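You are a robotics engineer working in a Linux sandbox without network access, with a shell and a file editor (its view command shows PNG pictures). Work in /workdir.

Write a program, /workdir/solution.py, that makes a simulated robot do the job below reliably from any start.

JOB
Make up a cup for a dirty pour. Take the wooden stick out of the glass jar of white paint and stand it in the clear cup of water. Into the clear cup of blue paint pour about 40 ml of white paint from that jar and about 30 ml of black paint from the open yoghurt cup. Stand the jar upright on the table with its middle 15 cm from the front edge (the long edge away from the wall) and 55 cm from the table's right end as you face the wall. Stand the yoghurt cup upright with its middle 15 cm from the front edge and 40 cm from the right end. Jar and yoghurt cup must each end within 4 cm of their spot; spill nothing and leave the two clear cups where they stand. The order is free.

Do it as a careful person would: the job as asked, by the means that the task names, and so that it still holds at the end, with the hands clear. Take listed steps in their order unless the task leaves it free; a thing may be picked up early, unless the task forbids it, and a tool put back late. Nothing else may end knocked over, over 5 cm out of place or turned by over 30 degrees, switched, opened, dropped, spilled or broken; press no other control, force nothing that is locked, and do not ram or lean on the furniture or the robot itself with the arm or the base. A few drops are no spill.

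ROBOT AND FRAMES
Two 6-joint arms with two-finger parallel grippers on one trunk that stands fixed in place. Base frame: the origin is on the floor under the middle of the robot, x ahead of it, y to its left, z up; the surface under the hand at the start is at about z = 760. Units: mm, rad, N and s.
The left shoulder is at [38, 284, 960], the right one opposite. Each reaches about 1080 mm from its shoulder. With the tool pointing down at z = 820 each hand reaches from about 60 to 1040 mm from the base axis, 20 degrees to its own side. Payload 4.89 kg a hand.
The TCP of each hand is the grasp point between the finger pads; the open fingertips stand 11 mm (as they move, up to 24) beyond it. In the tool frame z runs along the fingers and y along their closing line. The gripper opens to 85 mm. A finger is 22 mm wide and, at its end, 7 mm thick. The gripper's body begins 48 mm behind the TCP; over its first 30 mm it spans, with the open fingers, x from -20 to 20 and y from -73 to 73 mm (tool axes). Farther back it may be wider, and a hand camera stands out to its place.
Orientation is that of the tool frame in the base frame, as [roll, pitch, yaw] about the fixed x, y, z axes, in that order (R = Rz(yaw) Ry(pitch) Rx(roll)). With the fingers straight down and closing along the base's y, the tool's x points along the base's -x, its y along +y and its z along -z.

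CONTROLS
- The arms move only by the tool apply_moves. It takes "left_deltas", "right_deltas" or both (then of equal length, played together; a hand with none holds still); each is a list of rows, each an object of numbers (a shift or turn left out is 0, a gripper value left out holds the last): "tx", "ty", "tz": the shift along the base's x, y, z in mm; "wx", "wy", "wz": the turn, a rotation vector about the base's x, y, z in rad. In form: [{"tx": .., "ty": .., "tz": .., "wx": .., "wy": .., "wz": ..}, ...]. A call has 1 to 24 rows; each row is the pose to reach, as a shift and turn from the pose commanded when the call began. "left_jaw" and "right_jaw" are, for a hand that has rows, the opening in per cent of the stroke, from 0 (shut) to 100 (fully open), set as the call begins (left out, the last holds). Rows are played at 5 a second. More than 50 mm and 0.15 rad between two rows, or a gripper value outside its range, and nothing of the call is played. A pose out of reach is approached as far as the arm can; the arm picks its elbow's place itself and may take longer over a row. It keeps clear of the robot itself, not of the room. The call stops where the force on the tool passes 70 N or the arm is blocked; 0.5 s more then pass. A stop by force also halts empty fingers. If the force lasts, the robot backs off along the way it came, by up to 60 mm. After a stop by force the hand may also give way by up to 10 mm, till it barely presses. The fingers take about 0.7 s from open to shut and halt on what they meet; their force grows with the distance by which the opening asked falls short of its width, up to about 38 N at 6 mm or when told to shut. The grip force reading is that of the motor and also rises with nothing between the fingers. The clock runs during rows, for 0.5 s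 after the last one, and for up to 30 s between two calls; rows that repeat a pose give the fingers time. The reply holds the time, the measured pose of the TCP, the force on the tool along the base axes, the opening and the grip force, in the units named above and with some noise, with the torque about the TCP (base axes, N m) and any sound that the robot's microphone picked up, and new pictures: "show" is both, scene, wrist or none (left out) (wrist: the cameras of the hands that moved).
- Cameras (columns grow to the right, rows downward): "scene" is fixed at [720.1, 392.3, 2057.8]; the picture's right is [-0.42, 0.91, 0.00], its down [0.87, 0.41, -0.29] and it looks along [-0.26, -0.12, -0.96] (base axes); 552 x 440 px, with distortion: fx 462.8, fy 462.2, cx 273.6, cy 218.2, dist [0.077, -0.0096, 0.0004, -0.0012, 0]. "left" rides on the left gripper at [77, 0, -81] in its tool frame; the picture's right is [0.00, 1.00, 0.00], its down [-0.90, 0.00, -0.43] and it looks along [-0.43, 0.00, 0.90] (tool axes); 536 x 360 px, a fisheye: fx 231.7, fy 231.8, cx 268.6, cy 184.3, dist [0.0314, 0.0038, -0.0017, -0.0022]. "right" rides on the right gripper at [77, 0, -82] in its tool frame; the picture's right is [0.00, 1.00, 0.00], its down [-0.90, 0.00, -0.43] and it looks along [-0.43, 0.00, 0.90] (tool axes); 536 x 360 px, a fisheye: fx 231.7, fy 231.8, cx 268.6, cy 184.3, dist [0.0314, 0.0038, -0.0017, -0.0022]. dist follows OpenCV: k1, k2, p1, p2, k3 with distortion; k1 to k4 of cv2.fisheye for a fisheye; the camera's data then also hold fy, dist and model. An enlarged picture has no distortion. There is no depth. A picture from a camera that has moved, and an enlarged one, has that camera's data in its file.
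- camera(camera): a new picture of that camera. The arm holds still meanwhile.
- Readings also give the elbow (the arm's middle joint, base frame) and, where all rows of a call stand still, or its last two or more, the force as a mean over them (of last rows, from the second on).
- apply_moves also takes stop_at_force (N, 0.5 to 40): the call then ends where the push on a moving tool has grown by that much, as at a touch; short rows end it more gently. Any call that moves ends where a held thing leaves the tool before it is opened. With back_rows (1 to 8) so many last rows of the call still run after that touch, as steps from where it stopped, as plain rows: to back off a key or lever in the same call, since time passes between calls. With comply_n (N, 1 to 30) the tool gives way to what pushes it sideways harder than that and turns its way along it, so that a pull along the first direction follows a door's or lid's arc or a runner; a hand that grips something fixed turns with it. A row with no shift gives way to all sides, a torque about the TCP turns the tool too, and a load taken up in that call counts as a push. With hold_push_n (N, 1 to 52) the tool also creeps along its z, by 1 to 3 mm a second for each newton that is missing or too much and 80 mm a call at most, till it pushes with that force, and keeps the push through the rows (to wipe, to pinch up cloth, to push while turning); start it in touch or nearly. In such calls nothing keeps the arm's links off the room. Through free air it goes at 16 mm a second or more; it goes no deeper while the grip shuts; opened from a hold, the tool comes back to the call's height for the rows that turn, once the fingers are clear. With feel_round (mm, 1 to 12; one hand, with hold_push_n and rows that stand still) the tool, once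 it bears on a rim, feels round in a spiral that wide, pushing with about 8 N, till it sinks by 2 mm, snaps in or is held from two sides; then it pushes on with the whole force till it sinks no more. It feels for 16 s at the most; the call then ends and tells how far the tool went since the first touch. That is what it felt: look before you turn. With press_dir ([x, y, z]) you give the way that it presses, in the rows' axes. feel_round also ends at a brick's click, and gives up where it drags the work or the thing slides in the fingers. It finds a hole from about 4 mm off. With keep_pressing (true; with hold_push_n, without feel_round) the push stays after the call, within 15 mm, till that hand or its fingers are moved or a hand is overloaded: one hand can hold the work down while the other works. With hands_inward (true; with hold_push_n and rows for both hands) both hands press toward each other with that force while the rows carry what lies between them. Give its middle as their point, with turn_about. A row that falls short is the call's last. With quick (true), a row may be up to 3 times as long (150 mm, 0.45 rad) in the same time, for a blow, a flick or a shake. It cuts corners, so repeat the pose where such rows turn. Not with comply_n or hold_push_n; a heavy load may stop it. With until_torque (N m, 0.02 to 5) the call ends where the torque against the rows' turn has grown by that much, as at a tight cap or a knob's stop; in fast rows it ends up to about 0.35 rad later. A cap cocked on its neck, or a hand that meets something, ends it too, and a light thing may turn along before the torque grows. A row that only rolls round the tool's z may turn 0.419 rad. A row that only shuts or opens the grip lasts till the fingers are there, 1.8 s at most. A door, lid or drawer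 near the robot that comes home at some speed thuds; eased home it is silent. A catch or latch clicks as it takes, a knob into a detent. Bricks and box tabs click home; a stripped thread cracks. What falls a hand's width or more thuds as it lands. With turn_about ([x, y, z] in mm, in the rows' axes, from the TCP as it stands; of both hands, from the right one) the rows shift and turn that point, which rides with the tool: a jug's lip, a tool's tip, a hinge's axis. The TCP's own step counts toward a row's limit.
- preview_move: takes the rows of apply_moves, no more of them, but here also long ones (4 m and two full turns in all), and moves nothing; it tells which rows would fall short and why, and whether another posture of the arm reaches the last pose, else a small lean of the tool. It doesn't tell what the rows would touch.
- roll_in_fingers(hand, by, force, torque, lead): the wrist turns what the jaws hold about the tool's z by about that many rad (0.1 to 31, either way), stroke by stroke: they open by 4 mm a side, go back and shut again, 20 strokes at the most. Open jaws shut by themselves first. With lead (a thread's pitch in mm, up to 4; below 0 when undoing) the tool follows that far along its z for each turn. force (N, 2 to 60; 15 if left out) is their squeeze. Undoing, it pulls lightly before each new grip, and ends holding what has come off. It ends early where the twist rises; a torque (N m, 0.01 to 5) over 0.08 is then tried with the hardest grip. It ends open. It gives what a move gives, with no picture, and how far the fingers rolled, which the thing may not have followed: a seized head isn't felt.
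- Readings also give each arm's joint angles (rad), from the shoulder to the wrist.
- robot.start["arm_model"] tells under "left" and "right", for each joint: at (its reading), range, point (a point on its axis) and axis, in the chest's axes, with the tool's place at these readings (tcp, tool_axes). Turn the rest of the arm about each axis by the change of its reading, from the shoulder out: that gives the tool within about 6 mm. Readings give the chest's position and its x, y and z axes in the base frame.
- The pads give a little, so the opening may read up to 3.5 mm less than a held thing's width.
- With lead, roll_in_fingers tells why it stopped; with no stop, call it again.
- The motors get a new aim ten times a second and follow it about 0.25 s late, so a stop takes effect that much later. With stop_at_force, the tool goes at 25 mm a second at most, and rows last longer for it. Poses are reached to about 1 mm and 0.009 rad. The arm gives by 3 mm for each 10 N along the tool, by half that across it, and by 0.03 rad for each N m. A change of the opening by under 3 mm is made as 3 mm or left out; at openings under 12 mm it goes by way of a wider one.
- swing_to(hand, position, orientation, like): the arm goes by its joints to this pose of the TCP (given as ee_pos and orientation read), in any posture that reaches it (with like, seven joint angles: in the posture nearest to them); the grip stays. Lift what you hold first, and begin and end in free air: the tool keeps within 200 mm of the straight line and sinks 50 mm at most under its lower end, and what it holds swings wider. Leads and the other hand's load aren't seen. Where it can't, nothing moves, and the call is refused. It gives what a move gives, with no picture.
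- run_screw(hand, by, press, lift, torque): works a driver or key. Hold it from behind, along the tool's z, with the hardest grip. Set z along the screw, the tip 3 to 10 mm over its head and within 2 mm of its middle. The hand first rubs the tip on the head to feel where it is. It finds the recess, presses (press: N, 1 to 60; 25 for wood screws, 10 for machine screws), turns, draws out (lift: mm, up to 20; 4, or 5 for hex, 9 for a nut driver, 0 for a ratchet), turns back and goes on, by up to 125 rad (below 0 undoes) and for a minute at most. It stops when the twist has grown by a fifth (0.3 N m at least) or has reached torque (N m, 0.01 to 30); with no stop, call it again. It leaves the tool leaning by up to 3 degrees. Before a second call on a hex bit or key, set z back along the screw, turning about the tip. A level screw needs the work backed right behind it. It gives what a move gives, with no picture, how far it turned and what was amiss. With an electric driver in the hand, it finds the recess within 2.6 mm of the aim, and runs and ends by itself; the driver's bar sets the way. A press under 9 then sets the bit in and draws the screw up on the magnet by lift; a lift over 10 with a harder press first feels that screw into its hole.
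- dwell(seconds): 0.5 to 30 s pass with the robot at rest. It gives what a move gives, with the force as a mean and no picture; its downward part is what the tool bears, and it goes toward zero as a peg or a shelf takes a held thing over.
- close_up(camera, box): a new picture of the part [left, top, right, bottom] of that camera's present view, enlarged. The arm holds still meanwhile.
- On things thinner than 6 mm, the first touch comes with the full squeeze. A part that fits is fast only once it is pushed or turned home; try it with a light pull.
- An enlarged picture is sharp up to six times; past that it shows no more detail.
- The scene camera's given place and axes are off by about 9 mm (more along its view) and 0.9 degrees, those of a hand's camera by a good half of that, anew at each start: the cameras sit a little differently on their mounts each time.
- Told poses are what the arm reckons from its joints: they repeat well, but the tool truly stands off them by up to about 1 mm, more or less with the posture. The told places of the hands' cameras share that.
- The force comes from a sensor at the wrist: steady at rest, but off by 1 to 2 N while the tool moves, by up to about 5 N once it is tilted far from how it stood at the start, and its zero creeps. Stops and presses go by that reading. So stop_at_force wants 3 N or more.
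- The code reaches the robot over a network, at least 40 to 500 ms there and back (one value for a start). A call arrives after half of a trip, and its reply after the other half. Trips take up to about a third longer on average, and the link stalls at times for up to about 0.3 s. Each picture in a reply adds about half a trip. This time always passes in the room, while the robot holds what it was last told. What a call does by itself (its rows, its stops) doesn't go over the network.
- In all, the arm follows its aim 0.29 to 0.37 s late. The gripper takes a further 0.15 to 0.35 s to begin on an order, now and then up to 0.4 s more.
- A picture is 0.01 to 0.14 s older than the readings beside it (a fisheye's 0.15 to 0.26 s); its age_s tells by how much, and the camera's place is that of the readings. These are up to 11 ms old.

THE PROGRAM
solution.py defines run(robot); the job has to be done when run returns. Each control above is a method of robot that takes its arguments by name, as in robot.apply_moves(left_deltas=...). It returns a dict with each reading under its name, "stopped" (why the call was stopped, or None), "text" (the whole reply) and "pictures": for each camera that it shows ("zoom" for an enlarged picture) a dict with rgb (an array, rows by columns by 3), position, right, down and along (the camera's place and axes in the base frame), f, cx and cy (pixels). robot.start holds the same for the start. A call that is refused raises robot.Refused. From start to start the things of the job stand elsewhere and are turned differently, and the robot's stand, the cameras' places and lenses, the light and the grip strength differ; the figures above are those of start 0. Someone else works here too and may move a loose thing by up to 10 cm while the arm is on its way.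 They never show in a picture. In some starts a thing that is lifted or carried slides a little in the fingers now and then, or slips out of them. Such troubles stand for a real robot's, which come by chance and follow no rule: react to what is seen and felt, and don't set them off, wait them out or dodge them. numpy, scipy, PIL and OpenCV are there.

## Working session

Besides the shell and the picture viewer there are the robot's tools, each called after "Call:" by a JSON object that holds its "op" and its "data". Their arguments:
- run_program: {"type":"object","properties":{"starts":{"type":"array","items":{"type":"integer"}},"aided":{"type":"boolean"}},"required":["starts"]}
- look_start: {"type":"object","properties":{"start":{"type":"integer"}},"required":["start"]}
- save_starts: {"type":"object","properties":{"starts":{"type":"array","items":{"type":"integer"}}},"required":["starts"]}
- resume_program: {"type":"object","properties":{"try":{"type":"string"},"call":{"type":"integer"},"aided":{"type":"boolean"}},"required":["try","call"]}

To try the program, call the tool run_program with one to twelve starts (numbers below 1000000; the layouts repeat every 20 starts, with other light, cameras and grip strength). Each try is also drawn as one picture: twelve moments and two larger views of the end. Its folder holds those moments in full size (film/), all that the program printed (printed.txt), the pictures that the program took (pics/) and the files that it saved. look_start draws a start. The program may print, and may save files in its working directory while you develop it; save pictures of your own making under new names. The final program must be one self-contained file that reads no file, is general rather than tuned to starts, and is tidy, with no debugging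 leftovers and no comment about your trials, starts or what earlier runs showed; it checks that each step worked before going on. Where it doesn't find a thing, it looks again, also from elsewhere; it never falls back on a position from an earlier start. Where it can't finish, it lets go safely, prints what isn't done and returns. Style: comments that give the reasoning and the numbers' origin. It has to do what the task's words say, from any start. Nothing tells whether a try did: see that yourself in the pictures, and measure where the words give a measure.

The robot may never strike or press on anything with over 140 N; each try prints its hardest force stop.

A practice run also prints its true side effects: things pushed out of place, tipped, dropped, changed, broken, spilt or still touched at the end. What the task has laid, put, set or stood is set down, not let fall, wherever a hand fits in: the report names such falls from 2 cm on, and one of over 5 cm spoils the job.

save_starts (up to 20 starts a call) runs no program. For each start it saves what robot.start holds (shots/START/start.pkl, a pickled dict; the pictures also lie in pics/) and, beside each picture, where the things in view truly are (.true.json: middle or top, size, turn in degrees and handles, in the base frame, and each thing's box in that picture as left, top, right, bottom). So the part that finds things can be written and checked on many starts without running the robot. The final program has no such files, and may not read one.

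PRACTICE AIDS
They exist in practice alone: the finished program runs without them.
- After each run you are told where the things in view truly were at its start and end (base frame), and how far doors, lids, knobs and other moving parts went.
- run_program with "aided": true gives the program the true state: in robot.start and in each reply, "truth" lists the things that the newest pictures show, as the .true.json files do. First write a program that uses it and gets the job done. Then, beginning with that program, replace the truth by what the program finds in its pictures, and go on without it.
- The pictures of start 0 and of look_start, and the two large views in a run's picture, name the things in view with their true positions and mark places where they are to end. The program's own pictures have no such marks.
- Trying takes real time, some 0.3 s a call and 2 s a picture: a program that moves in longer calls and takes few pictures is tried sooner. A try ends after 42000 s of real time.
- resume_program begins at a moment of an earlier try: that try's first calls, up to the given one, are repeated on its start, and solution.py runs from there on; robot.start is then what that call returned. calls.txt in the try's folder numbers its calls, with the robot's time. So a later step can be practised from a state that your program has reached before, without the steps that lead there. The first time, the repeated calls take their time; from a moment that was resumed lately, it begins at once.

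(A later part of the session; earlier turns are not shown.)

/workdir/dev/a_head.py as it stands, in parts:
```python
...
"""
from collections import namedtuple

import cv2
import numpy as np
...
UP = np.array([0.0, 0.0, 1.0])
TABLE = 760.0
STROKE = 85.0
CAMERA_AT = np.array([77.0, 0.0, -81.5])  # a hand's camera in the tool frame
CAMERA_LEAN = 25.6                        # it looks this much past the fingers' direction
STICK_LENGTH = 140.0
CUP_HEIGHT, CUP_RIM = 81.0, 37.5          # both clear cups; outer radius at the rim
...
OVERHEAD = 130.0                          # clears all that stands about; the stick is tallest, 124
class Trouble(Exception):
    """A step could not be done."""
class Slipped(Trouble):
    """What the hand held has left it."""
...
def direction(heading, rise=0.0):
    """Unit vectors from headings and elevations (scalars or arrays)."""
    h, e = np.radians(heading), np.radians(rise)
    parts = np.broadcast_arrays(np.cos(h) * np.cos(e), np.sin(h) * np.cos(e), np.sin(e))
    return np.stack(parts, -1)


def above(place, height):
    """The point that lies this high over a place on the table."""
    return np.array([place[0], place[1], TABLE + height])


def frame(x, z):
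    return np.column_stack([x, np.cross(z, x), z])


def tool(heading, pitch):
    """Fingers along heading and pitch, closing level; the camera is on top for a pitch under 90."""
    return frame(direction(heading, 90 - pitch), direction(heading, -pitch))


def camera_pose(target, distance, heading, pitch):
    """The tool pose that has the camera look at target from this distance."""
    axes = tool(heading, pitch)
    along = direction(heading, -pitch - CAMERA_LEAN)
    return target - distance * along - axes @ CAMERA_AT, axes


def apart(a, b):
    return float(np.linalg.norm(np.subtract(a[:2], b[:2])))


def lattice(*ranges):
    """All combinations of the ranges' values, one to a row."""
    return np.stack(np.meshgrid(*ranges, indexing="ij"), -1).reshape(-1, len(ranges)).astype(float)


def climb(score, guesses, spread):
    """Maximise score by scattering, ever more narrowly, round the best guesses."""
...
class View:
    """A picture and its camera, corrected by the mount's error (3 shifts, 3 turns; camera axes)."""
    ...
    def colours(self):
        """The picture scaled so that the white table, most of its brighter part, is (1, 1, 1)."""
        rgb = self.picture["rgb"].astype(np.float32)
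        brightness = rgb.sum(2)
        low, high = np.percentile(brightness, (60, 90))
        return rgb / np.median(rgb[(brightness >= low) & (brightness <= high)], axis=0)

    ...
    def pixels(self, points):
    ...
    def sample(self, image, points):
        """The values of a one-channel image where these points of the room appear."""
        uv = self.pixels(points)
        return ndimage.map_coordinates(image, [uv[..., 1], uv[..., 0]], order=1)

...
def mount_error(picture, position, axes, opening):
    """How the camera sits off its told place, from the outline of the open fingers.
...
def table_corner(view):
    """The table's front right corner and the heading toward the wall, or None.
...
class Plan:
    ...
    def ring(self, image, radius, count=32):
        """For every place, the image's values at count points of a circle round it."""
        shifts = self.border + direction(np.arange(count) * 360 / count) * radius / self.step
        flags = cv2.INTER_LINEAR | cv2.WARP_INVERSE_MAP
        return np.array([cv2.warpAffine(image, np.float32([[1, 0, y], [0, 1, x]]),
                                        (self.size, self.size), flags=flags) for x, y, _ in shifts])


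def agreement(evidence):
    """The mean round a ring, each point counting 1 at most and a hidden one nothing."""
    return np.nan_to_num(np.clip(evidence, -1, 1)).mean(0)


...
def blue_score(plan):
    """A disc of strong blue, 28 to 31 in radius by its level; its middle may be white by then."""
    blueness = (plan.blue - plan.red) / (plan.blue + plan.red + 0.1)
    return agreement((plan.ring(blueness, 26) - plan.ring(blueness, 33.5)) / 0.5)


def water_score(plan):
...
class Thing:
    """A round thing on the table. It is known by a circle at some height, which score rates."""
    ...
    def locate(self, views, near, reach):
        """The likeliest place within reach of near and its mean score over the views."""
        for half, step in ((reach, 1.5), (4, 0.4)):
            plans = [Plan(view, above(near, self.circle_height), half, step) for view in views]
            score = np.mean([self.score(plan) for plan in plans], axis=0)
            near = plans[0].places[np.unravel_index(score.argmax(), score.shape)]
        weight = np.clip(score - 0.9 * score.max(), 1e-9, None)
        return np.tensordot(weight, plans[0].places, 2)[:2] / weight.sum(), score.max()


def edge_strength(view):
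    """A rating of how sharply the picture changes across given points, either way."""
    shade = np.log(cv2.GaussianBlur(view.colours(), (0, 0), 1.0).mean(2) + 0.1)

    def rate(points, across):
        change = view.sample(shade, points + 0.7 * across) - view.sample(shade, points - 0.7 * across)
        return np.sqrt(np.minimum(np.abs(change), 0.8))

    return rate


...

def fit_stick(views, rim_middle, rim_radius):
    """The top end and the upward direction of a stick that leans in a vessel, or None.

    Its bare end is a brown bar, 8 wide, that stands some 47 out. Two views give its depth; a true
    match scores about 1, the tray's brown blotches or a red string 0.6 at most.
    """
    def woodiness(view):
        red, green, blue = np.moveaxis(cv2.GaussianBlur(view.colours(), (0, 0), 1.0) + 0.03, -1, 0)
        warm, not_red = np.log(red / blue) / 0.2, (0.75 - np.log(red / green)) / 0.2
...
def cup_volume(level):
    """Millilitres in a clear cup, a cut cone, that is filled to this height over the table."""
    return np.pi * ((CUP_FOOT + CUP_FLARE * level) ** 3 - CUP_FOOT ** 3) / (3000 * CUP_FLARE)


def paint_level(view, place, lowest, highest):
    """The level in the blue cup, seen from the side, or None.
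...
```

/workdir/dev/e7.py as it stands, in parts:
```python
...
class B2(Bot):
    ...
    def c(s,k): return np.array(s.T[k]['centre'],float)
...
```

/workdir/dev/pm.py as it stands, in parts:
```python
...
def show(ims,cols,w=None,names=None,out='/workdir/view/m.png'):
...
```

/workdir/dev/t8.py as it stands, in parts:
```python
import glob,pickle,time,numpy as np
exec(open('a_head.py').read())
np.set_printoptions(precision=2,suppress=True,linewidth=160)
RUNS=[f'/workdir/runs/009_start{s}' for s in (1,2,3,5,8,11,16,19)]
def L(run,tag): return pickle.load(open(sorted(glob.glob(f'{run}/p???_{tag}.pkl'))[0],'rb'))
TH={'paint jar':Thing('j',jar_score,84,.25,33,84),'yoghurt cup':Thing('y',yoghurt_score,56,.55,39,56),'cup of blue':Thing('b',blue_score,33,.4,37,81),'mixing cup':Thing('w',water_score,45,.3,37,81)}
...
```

View /workdir/view/m.png

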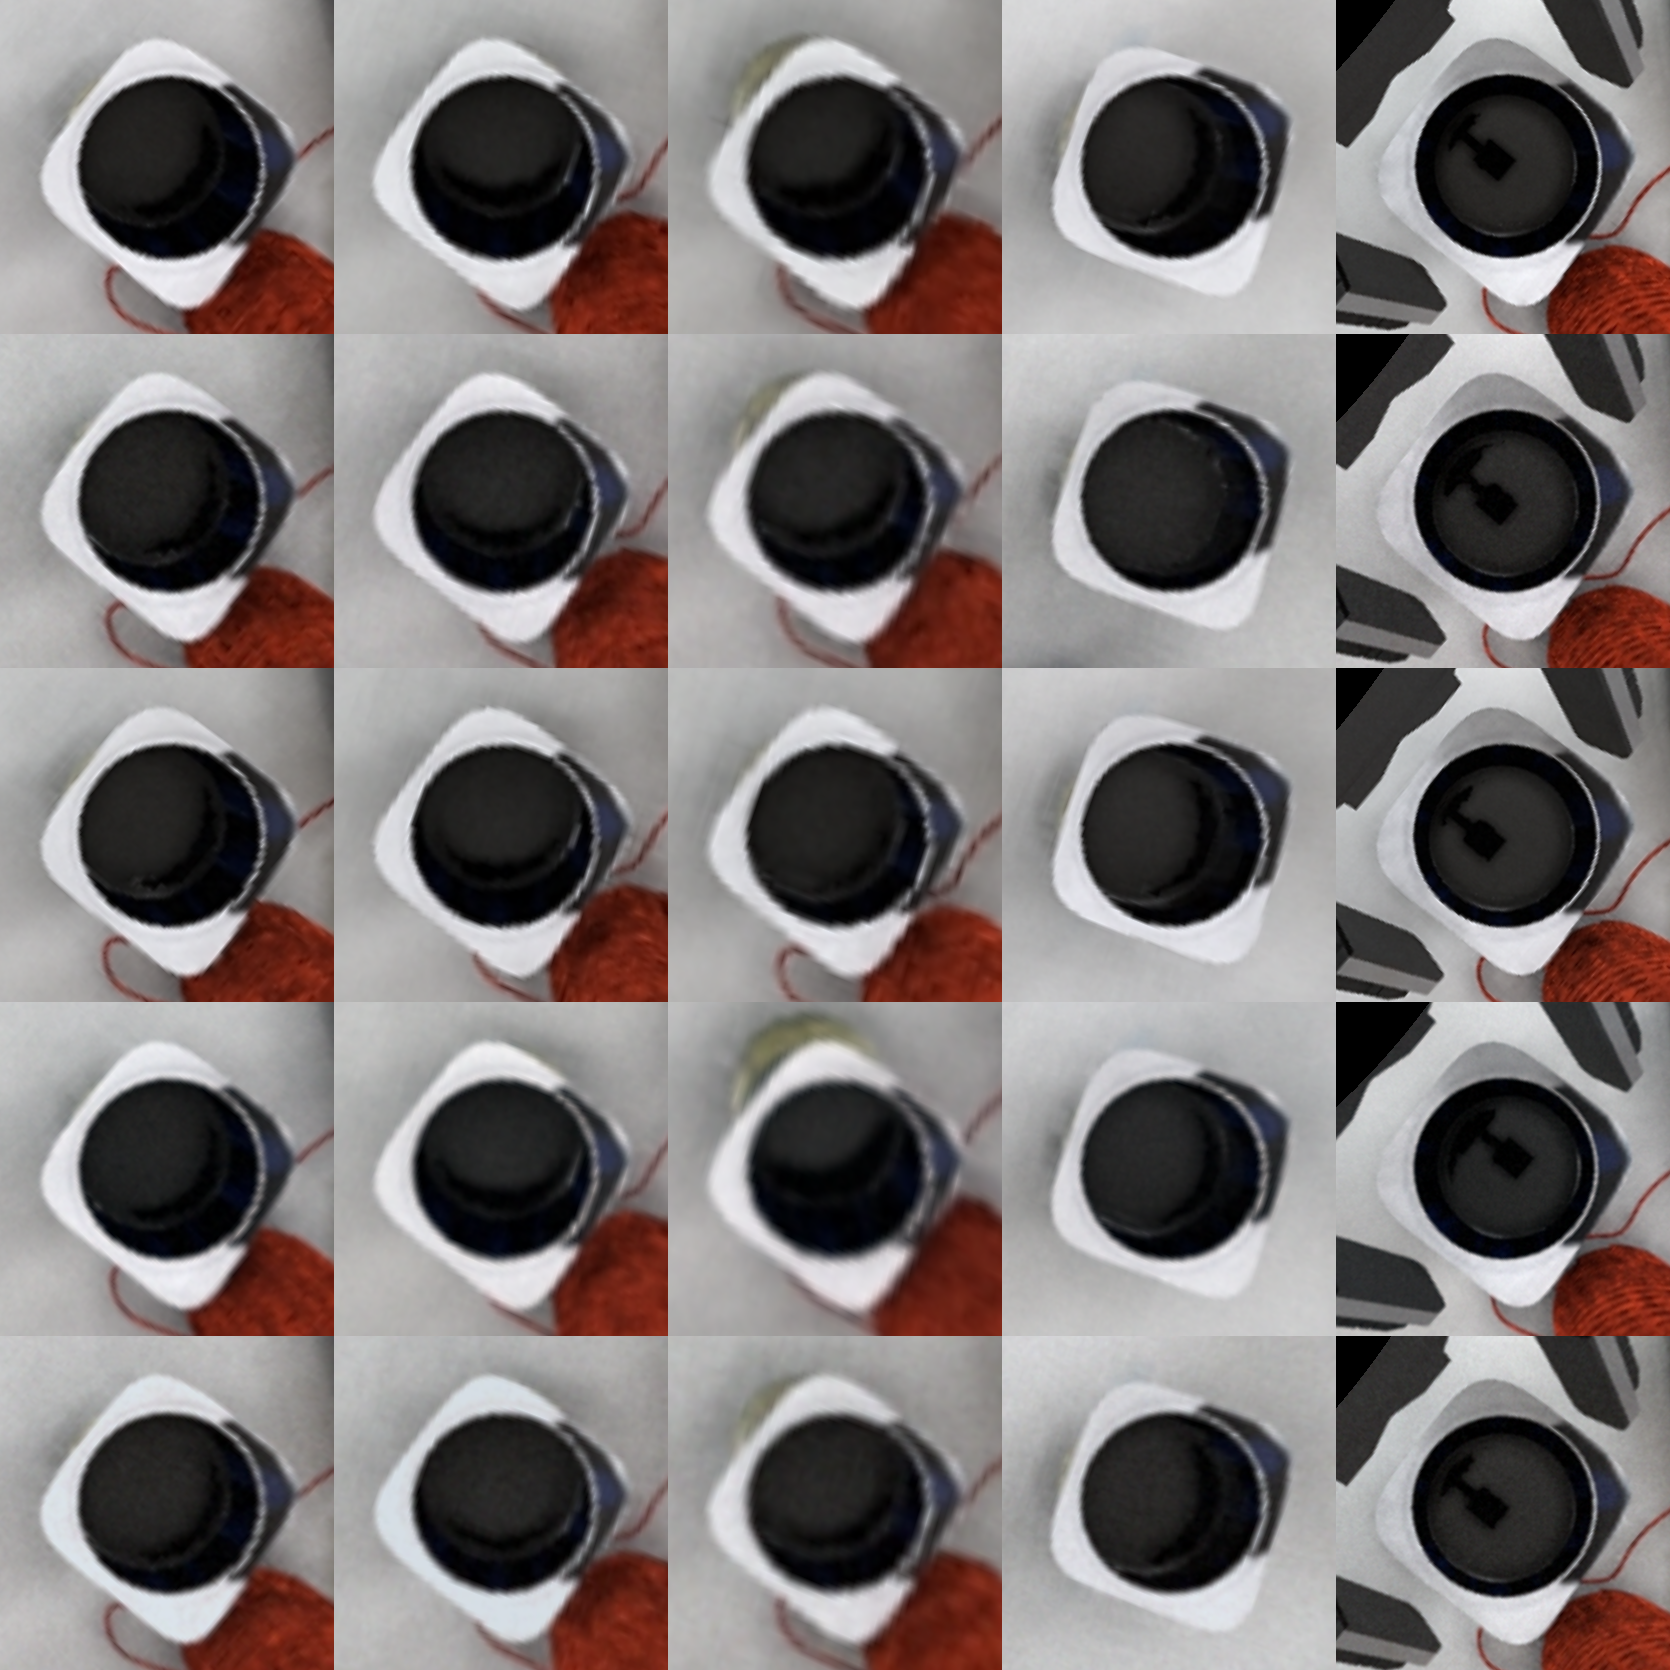

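```bash
cd /workdir/dev; python3 - <<'E'
s=open('a_head.py').read()
a=s.index('def edge_strength'); b=s.index('def fit_stick')
s=s[:a]+'''def fit_outline(view, outline, band, guesses, spread):
    """The guess whose outline (points, outward directions) lies best on edges, and its score."""
    shade = np.log(cv2.GaussianBlur(view.colours(), (0, 0), 1.0).mean(2) + 0.1)

    def score(guess):
        points, out = outline(guess)
        change = view.sample(shade, points + band * out) - view.sample(shade, points - band * out)
        return np.sqrt(np.minimum(np.abs(change), 0.6)).mean(1)  # weak edges count too

    return climb(score, guesses, spread)


def flange_heading(view, middle):
    """The heading, 0 to 90, that a flat of the yoghurt cup's flange faces.

    The flange is a rounded square, 64 across the flats and 79 across the corners. Only the corners
    are fitted, since the flats run close by the far stronger edge of the opening.
    """
    angle = lattice(range(0, 360, 90), range(18, 73, 6)).sum(1)
    radius = 32 / np.linalg.norm(direction(angle), ord=5, axis=1, keepdims=True)

    def outline(guess):
        out = direction(guess[:, :1] + angle)
        return middle + guess[:, None, 1:] @ np.eye(2, 3) + radius * out, out

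    guesses = lattice(range(0, 90, 2), range(-2, 3), range(-2, 3))
    return fit_outline(view, outline, 1.2, guesses, (1, 0.3, 0.3))[0][0] % 90


def fit_mouth(view, middle, axes, radius):
    """How far a mouth between the fingers is off middle, along the vessel's axes, and the score."""
    out = direction(np.arange(0, 360, 10)) @ axes.T

    def outline(shift):
        return (middle + shift @ axes.T)[:, None] + radius * out, out

    guesses = lattice(range(-12, 13), range(-12, 13), range(-20, 7, 2))
    return fit_outline(view, outline, 0.7, guesses, (0.6, 0.6, 1.5))


'''+s[b:]
open('a_head.py','w').write(s)
E
cat > t9.py <<'E'
exec(open('t8.py').read().split('for run in RUNS')[0])
for run in RUNS:
    P=L(run,'cal_right'); e,q=mount_error(P,*P['pose']['right'],P['opening']['right'])
    V=lambda t:View(L(run,t),e); c=lambda k,t='sv0':np.array(L(run,t)['truth'][k]['centre'][:2])
    print([round(float(flange_heading(V(t),above(TH['yoghurt cup'].locate([V(t)],c('yoghurt cup',t),10)[0],56))),1) for t in ('ypre','st1','st0','sv2','yset','jpre')],end=' ')
    for k,n,H,r in (('paint jar','j',84,27),('yoghurt cup','y',56,26.4)):
        print([ (lambda a:f'{a[0].round(0)} {a[1]:.2f}')(fit_mouth(V(n+t),above(c(k)+o,H),np.eye(3),r)) for t,o in (('at',0),('at',[40,-30]),('at',[20,-10]))],end='')
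    print()
E
python3 t9.py
```

```text
[54.2, 56.6, 51.0, 53.7, 71.4, 55.9] ['[-1. -1.  0.] 0.54', '[10. -2.  8.] 0.34', '[-14.   8.  -7.] 0.35']['[-1. -1.  4.] 0.77', '[ -8. -12. -22.] 0.37', '[-15.  11. -15.] 0.52']
[53.3, 56.2, 51.6, 52.9, 71.5, 53.2] ['[-0.  0. -2.] 0.55', '[ 9. -0.  7.] 0.36', '[-14.  10. -11.] 0.35']['[-1.  0.  2.] 0.77', '[-10. -11. -21.] 0.38', '[-4.  7. -1.] 0.44']
[53.8, 59.4, 50.7, 53.8, 70.9, 51.7] ['[-1.  1. -1.] 0.56', '[13. -3.  9.] 0.35', '[-12.  12.  -5.] 0.33']['[-1.  0.  3.] 0.77', '[ -9. -11. -26.] 0.38', '[-1.  8. -7.] 0.42']
[53.2, 53.0, 51.7, 54.8, 71.0, 55.3] ['[-0.  0. -1.] 0.54', '[13. -9. -3.] 0.32', '[-16.  12. -13.] 0.34']['[-1.  0.  2.] 0.77', '[-12.  -9. -15.] 0.34', '[-1.  6. -6.] 0.43']
[56.1, 53.1, 50.8, 54.0, 70.6, 52.7] ['[-0.  1. -1.] 0.56', '[ 9. -1.  9.] 0.33', '[-10.   3.  13.] 0.37']['[-1.  0.  5.] 0.77', '[ -9.  -9. -25.] 0.34', '[-12.  13.   3.] 0.43']
[52.4, 53.3, 51.6, 48.7, 71.0, 52.3] ['[-1.  1. -1.] 0.55', '[12. -1. 10.] 0.34', '[-13.  11.   1.] 0.30']['[-2.  1.  4.] 0.77', '[-11. -12. -21.] 0.35', '[-11.   9.  12.] 0.44']
[58.5, 53.9, 52.5, 53.7, 70.5, 52.5] ['[-1.  0. -1.] 0.54', '[10. -8. -3.] 0.33', '[-16.   9.  -9.] 0.33']['[-2.  1. -0.] 0.77', '[-13.  -9. -14.] 0.34', '[-5.  8. -2.] 0.45']
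[53.0, 59.3, 51.0, 53.2, 69.4, 52.6] ['[-1.  1. -1.] 0.55', '[11. -2.  3.] 0.34', '[-14.  11.  -7.] 0.33']['[-2.  0.  1.] 0.77', '[ -9. -10. -27.] 0.36', '[-16.  12.   6.] 0.45']
```

```bash
cd /workdir/dev; python3 - <<'E'
s=open('a_head.py').read()
s=s.replace('''    blueness = (plan.blue - plan.red) / (plan.blue + plan.red + 0.1)
    return agreement((plan.ring(blueness, 26) - plan.ring(blueness, 33.5)) / 0.5)
''','''    blueness = (plan.blue - plan.red) / (plan.blue + plan.red + 0.1)
    step = (plan.ring(blueness, 26) - plan.ring(blueness, 33.5)) / 0.5
    return agreement(np.minimum(step, np.clip(plan.ring(plan.shade, 38) + 0.9, 0, None) / 0.4))
''')
s=s.replace('''            near = plans[0].places[np.unravel_index(score.argmax(), score.shape)]
''','''            score *= np.linalg.norm(plans[0].places - SHOULDER, axis=-1) < REACH
            near = plans[0].places[np.unravel_index(score.argmax(), score.shape)]
''')
s=s.replace('''STROKE = 85.0
''','''SHOULDER, REACH = np.array([38.0, -284.0, 960.0]), 1120.0  # of the right arm, with 40 to spare
STROKE = 85.0
''').replace("from collections import namedtuple\n\n","")
open('a_head.py','w').write(s)
E
cat > b_move.py <<'E'


# --------------------------------------------------------------------------------------- hands

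class Hand:
    """One arm with its gripper and camera, moved to poses (position, axes) of the base frame."""

    def __init__(self, robot, side):
        self.robot, self.side = robot, side
        self.reading = dict(robot.start)
        self.mount_error = np.zeros(6)
        self.held_width = None  # while it holds a thing: the opening under which that is gone

    def pose(self):
        angles = self.reading[self.side + "_orientation"]
        return (np.array(self.reading[self.side + "_ee_pos"], float),
                Rotation.from_euler("xyz", angles).as_matrix())

    def opening(self):
        return self.reading[self.side + "_opening"]

    def call(self, control, **arguments):
        reply = getattr(self.robot, control)(**arguments)
        self.reading.update(reply)
        if reply.get("stopped"): print('STOP', self.reading["t"], self.pose()[0], reply["stopped"][:90])  #DBG
        gone = "left the tool" in (reply.get("stopped") or "")
        if self.held_width is not None and (gone or self.opening() < self.held_width):
            self.held_width = None
            raise Slipped("it slipped out of the fingers")
        return reply

    def rows(self, poses, start):
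        """Poses as the shifts and turns from start that the controls take."""
        rows = [np.r_[position - start[0], Rotation.from_matrix(axes @ start[1].T).as_rotvec()]
                for position, axes in poses]
        names = ("tx", "ty", "tz", "wx", "wy", "wz")
        return {self.side + "_deltas": [dict(zip(names, map(float, row))) for row in rows]}

    def follow(self, poses, start=None, opening=None, touch=None):
        """Play the poses, a row each. With touch (N) it stops at that force and says if it did."""
        options = {} if touch is None else {"stop_at_force": touch}
        if opening is not None:
            options[self.side + "_jaw"] = 100 * opening / STROKE
        start = start or self.pose()
        for first in range(0, len(poses), 24):
            part = poses[first:first + 24]
            stopped = self.call("apply_moves", **self.rows(part, start), **options)["stopped"]
            if stopped and touch is None:
                raise Trouble(f"the {self.side} arm was stopped: {stopped}")
            if stopped:
                return True
            start = part[-1]
        return False

    def move(self, position, axes=None, step=45, turn=0.14, **options):
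        """Go straight to a pose, by step mm and turn rad a row at most, and settle for a row."""
        here, now = self.pose()
        spin = Rotation.from_matrix((now if axes is None else axes) @ now.T).as_rotvec()
        count = int(max(np.linalg.norm(position - here) / step, np.linalg.norm(spin) / turn)) + 1
        poses = [(here + share * (position - here), Rotation.from_rotvec(share * spin).as_matrix() @ now)
                 for share in np.r_[np.arange(1, count + 1) / count, 1]]
        return self.follow(poses, **options)

    def rise(self, height, **options):
        """Go straight up, if the TCP is less than this high over the table."""
        here = self.pose()[0]
        if here[2] < TABLE + height - 5:
            self.move(above(here, height), **options)

    def reaches(self, poses):
        """Whether the arm can go through these poses from where it is."""
        reply = self.robot.preview_move(**self.rows(poses, self.pose()))
        print('PREVIEW', [k for k in reply if not k.startswith(('left', 'right', 'chest'))], reply["text"][:300])  #DBG
        return True

    def set_fingers(self, opening):
        """Seven still rows outlast the gripper's delay (0.75 s at most) and its stroke (0.7 s)."""
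        self.follow([self.pose()] * 7, opening=opening)

    def grip(self, opening, least, most):
        """Squeeze toward opening; True if the fingers halt on something of the right width."""
        self.set_fingers(opening)
        print('grip', self.opening(), self.reading[self.side + "_grip_force"])  #DBG
        if least <= self.opening() <= most:
            self.held_width = least
        return self.held_width is not None

    def let_go(self, opening=STROKE):
        self.held_width = None
        self.set_fingers(opening)

    def back_off(self, distance):
        """Draw back along the fingers."""
        here, axes = self.pose()
        self.move(here - distance * axes[:, 2], step=15)

    def look(self, box=None):
        """A new view from the hand's camera; with box, an enlarged one of that part."""
        if box is None:
            picture = self.call("camera", camera=self.side)["pictures"][self.side]
        else:
            picture = self.call("close_up", camera=self.side, box=box)["pictures"]["zoom"]
        return View(picture, self.mount_error)

    def look_down(self, place, height, heading=70):
        """A view from straight over a place. The heading keeps the wrist's last joint in range."""
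        self.move(*camera_pose(above(place, 0), height, heading, 90 - CAMERA_LEAN))
        return self.look()


def clearance(position, axes, things):
    """The least gap between the open gripper and things, taken as upright cylinders."""
    fingers = lattice((-11, 11), (-50, 50), (11, -10, -30))
    links = lattice((-20, 20), np.linspace(-73, 73, 9), (-48, -78))
    wrist = lattice((-45, 0), (-45, 0, 45), (-90, -120))
    points = position + np.vstack([fingers, links, wrist]) @ axes.T
    gaps = [np.maximum(np.linalg.norm(points[:, :2] - thing.place, axis=1) - thing.radius,
                       points[:, 2] - TABLE - thing.height).min()
            for thing in things if thing.place is not None]
    return min(gaps, default=np.inf)


# ----------------------------------------------------------------------------------------- job

class Vessel(Thing):
    """A thing to pour from, with the way that it is gripped and poured."""

    def __init__(self, *thing, amount, spot, mouth, outline, lead, ml_per_degree, grip, widths, square):
        super().__init__(*thing)
        self.amount, self.spot = amount, spot      # ml; (from the front edge, from the right end)
        self.mouth = mouth                         # radius of the mouth's sharpest edge
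        self.outline = outline                     # (depth under the mouth, radius), from the lip
        self.lead = lead                           # how far past the cup's middle the lip belongs
        self.ml_per_degree = ml_per_degree         # what more tilt gives once the paint runs
        self.grip_height, self.grip_depth = grip   # the TCP: so far past the axis at that height
        self.widths = widths                       # opening to ask; least and most when held
        self.square = square                       # whether it is held by the flats of a flange
        self.poured = 0.0
        self.pitch = self.in_hand = None           # once gripped: the tool's pitch; the mouth's middle

    def grip_pose(self, place, heading, pitch):
        axes = tool(heading, pitch)
        return above(place, self.grip_height) + self.grip_depth * axes[:, 2], axes

    def upright_pose(self, place, lift, heading):
        """The tool pose that holds it upright with its foot this high over a place."""
        axes = tool(heading, self.pitch)
        return above(place, lift + self.height) - axes @ self.in_hand, axes

    def pouring_pose(self, cup, heading, tilt):
        """The tool pose that holds it tilted with its lip over the cup, as low as the rim allows."""
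        forward, axis, spout = (direction(heading, rise) for rise in (0, 90 - tilt, -tilt))
        lip = self.outline[0, 1] * spout
        underside = self.outline[:, 1:] * spout - self.outline[:, :1] * axis - lip
        over_cup = underside @ forward + self.lead > -CUP_RIM - 5
        gap = 11 + 15 * max(0, 1 - tilt / 30)  # 11 covers a slide of 5 degrees in the fingers
        mouth = above(cup, CUP_HEIGHT + gap - underside[over_cup, 2].min()) + self.lead * forward - lip
        axes = tool(heading, self.pitch + tilt)
        return mouth - axes @ self.in_hand, axes


class Job:
    PARK = np.array([380.0, 560.0, 1120.0])  # the left hand, out of the right one's way
    # Stands for the survey, from the table's corner; the first four cover the middle of its reach.
    STANDS = ((290, 270), (520, 330), (480, 560), (210, 670),
              (230, 480), (250, 80), (520, 110), (640, 500), (420, 760), (200, 820))
    # Pairs of close views, from a thing's place. They keep it off the fingers, give the stick
    # its depth, and the second pair sees round the ceiling lamps' glare on a liquid.
    CLOSE_VIEWS = (((-65, -40), (35, -40)), ((-30, -90), (-10, 10)))
    READY_TILT, MOST_TILT = 30, 110          # neither vessel runs at 30 unless three quarters full

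    def __init__(self, robot):
        self.hand, self.watcher = Hand(robot, "right"), Hand(robot, "left")
        self.corner = self.table_heading = None
        self.blue = Thing("cup of blue paint", blue_score, 33, 0.35, CUP_RIM, CUP_HEIGHT)
        self.water = Thing("cup of water", water_score, 45, 0.25, CUP_RIM, CUP_HEIGHT)
        # The white paint clings to the jar's neck and falls 13 behind the lip, hence the lead.
        self.jar = Vessel(
            "jar", jar_score, 84, 0.25, 32.5, 84, amount=40, spot=(150, 550), mouth=27,
            outline=np.array([(0, 24)] + [(d, 28 if d < 17 else 32.5) for d in range(85)]),
            lead=7, ml_per_degree=3.7, grip=(47, -8), widths=(50, 60, 68), square=False)
        # The yoghurt cup is thin and gives: 58 asks for a squeeze of only 10 to 17 N. It is taken
        # deep in the fingers, so that its flange may slide by 25 and still be held.
        self.yoghurt = Vessel(
            "yoghurt cup", yoghurt_score, 56, 0.5, 39, 56, amount=30, spot=(150, 400), mouth=26.8,
            outline=np.array([(d, 33 if d < 3 else 28) for d in range(57)]),
            lead=2, ml_per_degree=2.0, grip=(54, 5), widths=(58, 59.3, 67), square=True)
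        self.things = (self.blue, self.water, self.jar, self.yoghurt)

    def on_table(self, from_front, from_right):
        turn = self.table_heading
        return (self.corner + from_front * direction(turn) + from_right * direction(turn + 90))[:2]

    # -------------------------------------------------------------------------------- looking

    def get_ready(self):
        """Calibrate both hand cameras over the table's front strip and find its corner."""
        for hand, side in ((self.watcher, 1), (self.hand, -1)):
            for x, y in ((420, 330), (480, 260), (380, 400), (520, 420)):
                picture = hand.look_down((x, side * y), 400, heading=180).picture
                hand.mount_error, edges_seen = mount_error(picture, *hand.pose(), hand.opening())
                print('mount', hand.mount_error[:3], edges_seen)  #DBG
                table = hand is self.watcher or table_corner(View(picture, hand.mount_error))
                if edges_seen > 0.6 and table:
                    break
            else:
                raise Trouble("the table's edges or the fingers could not be made out")
        self.corner, self.table_heading = table
        self.watcher.move(self.PARK, tool(180, 90))
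        print('corner', table)  #DBG

    def survey(self, things):
        """Note the likeliest place of each thing, from more stands while one is missing."""
        best = dict.fromkeys(things, 0.0)
        for count, stand in enumerate(self.STANDS, 1):
            view = self.hand.look_down(self.on_table(*stand), 370)
            for thing in things:
                place, score = thing.locate([view], view.position, 300)
                if score > max(best[thing], thing.least_score):
                    thing.place, best[thing] = place, score
            if count >= 4 and all(best[thing] > thing.least_score + 0.1 for thing in things):
                break
        print('survey', [(t.name, t.place, round(float(s), 2)) for t, s in best.items()])  #DBG

    def look_closely(self, thing, offsets):
        """Two close views of a thing, renewing its place; None if it isn't within 130 of it."""
        for _ in range(3):
            views = [self.hand.look_down(thing.place + offset, 290) for offset in offsets]
            place, score = thing.locate(views, thing.place, 130)
            print('close', thing.name, place, round(score, 2))  #DBG
            if score < thing.least_score:
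                return None
            shift, thing.place = apart(place, thing.place), place
            if shift < 25:
                return views
        return None

    def find(self, thing):
        """Close views of a thing where it stands now, searching the table anew if need be."""
        self.hand.rise(180)
        for searched in (False, True):
            if searched:
                thing.place = None
                self.survey([thing])
            for offsets in self.CLOSE_VIEWS if thing.place is not None else ():
                views = self.look_closely(thing, offsets)
                if views:
                    return views
        raise Trouble(f"the {thing.name} was not found")

    def still_there(self, thing):
        """Whether a new view shows the thing at its place: someone may have moved it."""
        place, score = thing.locate([self.hand.look()], thing.place, 130)
        print('still', thing.name, place - thing.place, round(score, 2))  #DBG
        return score > 0.8 * thing.least_score and apart(place, thing.place) < 6

    def find_from_here(self, thing, offsets):
        """Renew a cup's place with the hand full, shifting it level while the cup doesn't show."""
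        here = self.hand.pose()[0]
        for x, y in offsets:
            if x or y:
                self.hand.move(here + (x, y, 0), step=20)
            place, score = thing.locate([self.hand.look()], thing.place, 130)
            print('here', thing.name, place - thing.place, round(score, 2))  #DBG
            if score > thing.least_score:
                shift, thing.place = apart(place, thing.place), place
                return shift
        raise Trouble(f"the {thing.name} was not found")

    # ---------------------------------------------------------------------------------- stick

    def find_stick(self, vessel, rim_radius):
        """The top end and direction of the stick if it stands in this vessel, else None."""
        stick = fit_stick(self.find(vessel), above(vessel.place, vessel.height), rim_radius)
        if stick is None:
            views = self.look_closely(vessel, self.CLOSE_VIEWS[1])
            stick = views and fit_stick(views, above(vessel.place, vessel.height), rim_radius)
        return stick

    def draw_stick(self, top, along):
        """Pinch the stick's end by its faces and pull it out along itself. True if it came."""
        lean = np.degrees(np.arctan2(along[1], along[0]))
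        axes = frame(direction((lean + 60) % 180 + 30), -along)  # across the lean, in the wrist's range
        self.hand.move(top + 70 * along, axes, opening=34)
        if not self.still_there(self.jar):
            return False
        self.hand.move(top, step=15)
        if not self.hand.grip(0, 0.7, 9):
            self.hand.let_go(34)
            self.hand.back_off(70)
            return False
        self.hand.move(top + 110 * along, step=10)  # 94 of it were inside
        return True

    def dip_stick(self):
        """Lower the stick upright to the water cup's floor, lean it to the rim and let it go."""
        across = self.hand.pose()[1][:, 0] * (1, 1, 0)
        across /= np.linalg.norm(across)
        upright, high = frame(across, -UP), STICK_LENGTH + 110
        for _ in range(4):
            self.hand.move(above(self.water.place, high), upright, step=25, turn=0.12)
            if self.find_from_here(self.water, ((0, 0), (50, 0), (0, -60), (-50, 0), (0, 60))) < 5:
                break
        self.hand.move(above(self.water.place, high), step=25)
        self.hand.move(above(self.water.place, STICK_LENGTH + 18), step=15)
        self.hand.move(above(self.water.place, STICK_LENGTH - 15), step=2, touch=3)
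        length = self.hand.pose()[0][2] - TABLE - 3  # the cup's floor is 3 thick
        print('stick length', length)  #DBG
        self.hand.move(above(self.water.place, length + 8), step=8)
        # It comes to rest at 55 degrees; at 65 it is still clear of the rim and has little way left.
        lean = np.cross(UP, across)
        along = lean * np.cos(np.radians(65)) + UP * np.sin(np.radians(65))
        foot = above(self.water.place, 5) - 14 * lean
        self.hand.move(foot + length * along, frame(across, -along), step=8, turn=0.06)
        self.hand.let_go(30)
        self.hand.back_off(70)

    def stand_stick(self):
        for _ in range(5):
            self.find(self.water)
            stick = self.find_stick(self.jar, 24)
            if stick is None:
                raise Trouble("the stick was not found in the jar")
            try:
                drawn = self.draw_stick(*stick)
                if drawn:
                    self.dip_stick()
            except Slipped:
                drawn = True  # it may have dropped into the water
            self.hand.let_go()
            if drawn and self.find_stick(self.water, CUP_RIM - 2.5):
                return
        raise Trouble("the stick would not stay in the fingers")

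    # -------------------------------------------------------------------------------- vessels

    def best_approach(self, vessel, place, choices):
        """The first (heading, pitch) that the arm reaches with 8 of room, else the roomiest."""
        others = [thing for thing in self.things if thing is not vessel]

        def room(choice):
            return min(8, clearance(*vessel.grip_pose(place, *choice), others))

        for choice in sorted(choices, key=room, reverse=True):
            position, axes = vessel.grip_pose(place, *choice)
            if self.hand.reaches([(position - 100 * axes[:, 2], axes), (position, axes)]):
                print('approach', choice, clearance(position, axes, others))  #DBG
                return choice
        raise Trouble(f"the {vessel.name} or its spot is out of reach")

    def take(self, vessel):
        """Grip a vessel from behind and lift it. False if it wasn't where it had been seen.

        The fingers slant down by 50 degrees: the wrist then stays over all that stands about, the
        camera looks into the mouth, and tilting the hand further forward pours.
        """
        views = self.find(vessel)
        headings = (50, 65, 35, 80, 95, 110)
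        if vessel.square:
            flats = [flange_heading(view, above(vessel.place, vessel.height)) for view in views]
            flat = np.degrees(np.angle(np.exp(4j * np.radians(flats)).sum())) / 4
            flat = (flat - 25) % 90 + 25
            print('flats', flats, flat)  #DBG
            headings = flat + np.array([-2, 5, -10, 15, -20, 25, -30])  # a skew cup turns in the grip
        choices = [(heading, pitch) for heading in headings for pitch in (49, 42)]
        heading, vessel.pitch = self.best_approach(vessel, vessel.place, choices)
        position, axes = vessel.grip_pose(vessel.place, heading, vessel.pitch)
        before = position - 100 * axes[:, 2]
        self.hand.move(before + 70 * UP, axes, opening=STROKE)
        self.hand.move(before)
        if not self.still_there(vessel):
            return False
        self.hand.move(position, axes, step=15)
        mouth = above(vessel.place, vessel.height)
        shift, sure = fit_mouth(self.hand.look(), mouth, np.eye(3), vessel.mouth)
        print('at', shift, round(sure, 2))  #DBG
        if sure < 0.42 or np.linalg.norm(shift[:2]) > 7 or not self.hand.grip(*vessel.widths):
            self.hand.let_go()
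            self.hand.back_off(100)
            return False
        vessel.in_hand = axes.T @ (mouth - position)
        self.hand.move(position + OVERHEAD * UP - 15 * direction(heading), step=10)
        return True

    def check_hold(self, vessel, heading):
        """Measure where the mouth is in the hand, since the vessel may have slid."""
        view = self.hand.look()
        position, axes = self.hand.pose()
        tilted = axes @ tool(heading, vessel.pitch).T
        shift, sure = fit_mouth(view, position + axes @ vessel.in_hand, tilted, vessel.mouth)
        print('hold', shift, round(sure, 2), self.hand.opening())  #DBG
        if sure > 0.42:
            vessel.in_hand = vessel.in_hand + axes.T @ tilted @ shift

    def carry(self, vessel, place, heading):
        self.hand.move(*vessel.upright_pose(place, OVERHEAD, heading), step=20, turn=0.06)

    def tip(self, vessel, heading, old, new, rate):
        """Change the tilt over the blue cup, by rate degrees a row at most."""
        count = int(abs(new - old) / rate) + 1
        poses = [vessel.pouring_pose(self.blue.place, heading, tilt)
                 for tilt in np.linspace(old, new, count + 1)]
        self.hand.follow(poses[1:], start=poses[0])

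    def bring_over_cup(self, vessel, heading):
        """Hold the vessel ready over the blue cup, which is looked for again on the way there."""
        back, side = -direction(heading)[:2], direction(heading + 90)[:2]
        for _ in range(4):
            self.carry(vessel, self.blue.place + 110 * back, heading)
            self.check_hold(vessel, heading)
            self.find_from_here(self.blue, (0 * back, 70 * back, 70 * side, -70 * side))
            self.carry(vessel, self.blue.place + 20 * back, heading)
            self.hand.move(*vessel.pouring_pose(self.blue.place, heading, 0), step=10)
            self.tip(vessel, heading, 0, self.READY_TILT, 3)
            self.check_hold(vessel, heading)
            place, score = self.blue.locate([self.hand.look()], self.blue.place, 130)
            print('ready', place - self.blue.place, round(score, 2))  #DBG
            if score > 0.8 * self.blue.least_score and apart(place, self.blue.place) < 8:
                self.blue.place = place
                self.hand.move(*vessel.pouring_pose(place, heading, self.READY_TILT), step=5)
                return
            self.straighten(vessel, heading)
        raise Trouble("the cup of blue paint would not stay in view")

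    def straighten(self, vessel, heading):
        """From the ready tilt, come up and stand the vessel upright in the hand."""
        self.carry(vessel, self.hand.pose()[0], heading)

    def post_watcher(self):
        """Aim the left camera at the blue cup from the side; returns the box to enlarge.

        From 370 away and 26 degrees up it sees under the vessel, and the hand is over the stick.
        """
        target = above(self.blue.place, 45)
        position, axes = camera_pose(target, 370, 122, 180 - 26 - CAMERA_LEAN)
        self.watcher.move(position + 130 * UP, axes)
        self.watcher.move(position, axes)
        column, row = self.watcher.look().pixels(target)
        return [int(column) - 45, int(row) - 45, int(column) + 45, int(row) + 45]  # sixfold

    def park_watcher(self):
        self.watcher.rise(300)
        self.watcher.move(self.PARK, tool(180, 90))

    def read_level(self, box, lowest, highest):
        for _ in range(2):
            level = paint_level(self.watcher.look(box), self.blue.place, lowest, highest)
            if level is not None:
                return level
        raise Trouble("the level in the blue cup could not be read")

    def meter(self, vessel, heading, box):
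        """Tilt on in small steps, reading the level after each, until the amount is in the cup."""
        level = np.median([self.read_level(box, 12, 75) for _ in range(3)])
        empty = cup_volume(level) - vessel.poured
        print('level', level)  #DBG

        def update():
            nonlocal level
            level = self.read_level(box, level - 2, level + 9)
            vessel.poured = cup_volume(level) - empty
            self.blue.circle_height = level
            return self.watcher.reading["t"], vessel.poured

        tilt = self.READY_TILT
        for _ in range(3):
            then, had = update()
            flow = 0.0
            try:
                while tilt < self.MOST_TILT:
                    missing = vessel.amount - vessel.poured
                    if missing < 1.5 + 1.2 * flow:
                        break
                    step = np.clip(0.6 * (missing - 2.5 * flow) / vessel.ml_per_degree, 0, 1.5)
                    self.tip(vessel, heading, tilt, tilt + step, 3)
                    tilt += step
                    now, has = update()
                    flow, then, had = max(0.0, (has - had) / (now - then)), now, has
                    print(f'  t {now:.1f} tilt {tilt:.1f} level {level:.2f} ml {has:.1f} flow {flow:.1f}')  #DBG
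            finally:
                if self.hand.held_width is not None:
                    self.tip(vessel, heading, tilt, self.READY_TILT, 7)
            for k in range(2): self.hand.call("dwell", seconds=1.5); print('  after', update())  #DBG
            self.hand.call("dwell", seconds=2)
            update()
            print('  settled', level, vessel.poured)  #DBG
            if vessel.poured > 0.85 * vessel.amount or tilt >= self.MOST_TILT:
                return
            self.tip(vessel, heading, self.READY_TILT, tilt - 2, 4)
            tilt -= 2

    def pour(self, vessel):
        heading = 65
        self.bring_over_cup(vessel, heading)
        try:
            self.meter(vessel, heading, self.post_watcher())
        finally:
            self.park_watcher()
            if self.hand.held_width is not None:
                self.straighten(vessel, heading)

    def set_down(self, vessel, place):
        """Lower the vessel until it bears on the table, and only then let go."""
        choices = [(heading, vessel.pitch) for heading in (70, 55, 85, 40, 100, 115)]
        heading, _ = self.best_approach(vessel, place, choices)
        self.carry(vessel, place, heading)
        self.check_hold(vessel, heading)
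        self.hand.move(*vessel.upright_pose(place, 15, heading), step=15)
        touched = self.hand.move(*vessel.upright_pose(place, -15, heading), step=2, touch=4)
        print('touch', touched, self.hand.pose()[0] - vessel.upright_pose(place, 0, heading)[0])  #DBG
        self.hand.let_go()
        vessel.place = place
        self.hand.back_off(100)

    def use(self, vessel):
        """Pour from a vessel and stand it on its spot, taking it anew if it slips or is moved."""
        spot = self.on_table(*vessel.spot)
        for _ in range(5):
            try:
                if not self.take(vessel):
                    continue
                try:
                    if vessel.poured < 0.85 * vessel.amount:
                        self.pour(vessel)
                finally:
                    if self.hand.held_width is not None:
                        self.set_down(vessel, spot)
            except Slipped:
                vessel.place = self.hand.pose()[0][:2]
                self.hand.let_go()
                self.hand.back_off(100)
                continue
            self.find(vessel)
            print(f"{vessel.name}: {vessel.poured:.0f} ml poured, {apart(vessel.place, spot):.0f} mm off its spot")
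            if apart(vessel.place, spot) < 25:
                return
        raise Trouble(f"the {vessel.name} could not be held")


def run(robot):
    np.set_printoptions(precision=1, suppress=True, linewidth=160)  #DBG
    job = Job(robot)
    job.get_ready()
    job.survey(job.things)
    job.stand_stick()
    job.use(job.jar)
    job.use(job.yoghurt)
    job.hand.rise(250)
E
cat > build.sh <<'E'
#!/bin/bash
cd /workdir/dev
if [ "$1" = final ]; then cat a_head.py b_move.py | grep -v '#DBG$' > ../solution.py; else cat a_head.py b_move.py > ../solution.py; fi
python3 -m py_compile ../solution.py && wc ../solution.py
E
chmod +x build.sh; ./build.sh
cat > t9.py <<'E'
exec(open('t8.py').read().split('for run in RUNS')[0])
for run in RUNS:
    P=L(run,'cal_right'); e,q=mount_error(P,*P['pose']['right'],P['opening']['right'])
    V=lambda t:View(L(run,t),e); c=lambda k,t='sv0':np.array(L(run,t)['truth'][k]['centre'][:2])
    o=[]
    for k,t in (('paint jar','stpre'),('paint jar','jpre'),('cup of blue','jtilt'),('cup of blue','ytilt'),('cup of blue','sv0')):
        xy,s=TH[k].locate([V(t)],c(k),130); o.append(f'{(xy-c(k)).round(0)} {s:.2f}')
    xy,s=TH['cup of blue'].locate([V('sv2')],V('sv2').position,300); o.append(f'{xy.round(0)} {s:.2f}')
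    print(*o)
E
python3 t9.py
```

```text
  947  5592 46786 ../solution.py
[0. 1.] 0.70 [ 1. -1.] 0.71 [ 1. -2.] 0.59 [ 2. -1.] 0.82 [ 2. -1.] 0.79 [725. 303.] 0.13
[-0. -1.] 0.60 [-0.  1.] 0.82 [-0. -0.] 0.66 [0. 0.] 0.83 [-1.  0.] 0.79 [926.  53.] 0.17
[0. 1.] 0.58 [-0.  1.] 0.78 [-0.  1.] 0.67 [0. 1.] 0.73 [0. 1.] 0.45 [723. 307.] 0.12
[-1.  1.] 0.80 [1. 1.] 0.77 [1. 1.] 0.60 [1. 1.] 0.72 [1. 1.] 0.41 [929. 107.] 0.23
[-0.  2.] 0.78 [0. 1.] 0.90 [0. 1.] 0.63 [1. 1.] 0.84 [0. 1.] 0.33 [959. 173.] 0.20
[-0.  0.] 0.90 [-1.  1.] 0.79 [-1.  1.] 0.58 [-1.  1.] 0.75 [-3. -1.] 0.48 [973.   0.] 0.12
[-1.  1.] 0.33 [-0.  1.] 0.57 [-1. -0.] 0.64 [-0.  1.] 0.79 [-2.  1.] 0.45 [981. 108.] 0.25
[-1. -1.] 0.75 [-1.  1.] 0.81 [-1.  1.] 0.61 [-1.  2.] 0.68 [-1.  1.] 0.34 [722. 310.] 0.12
```

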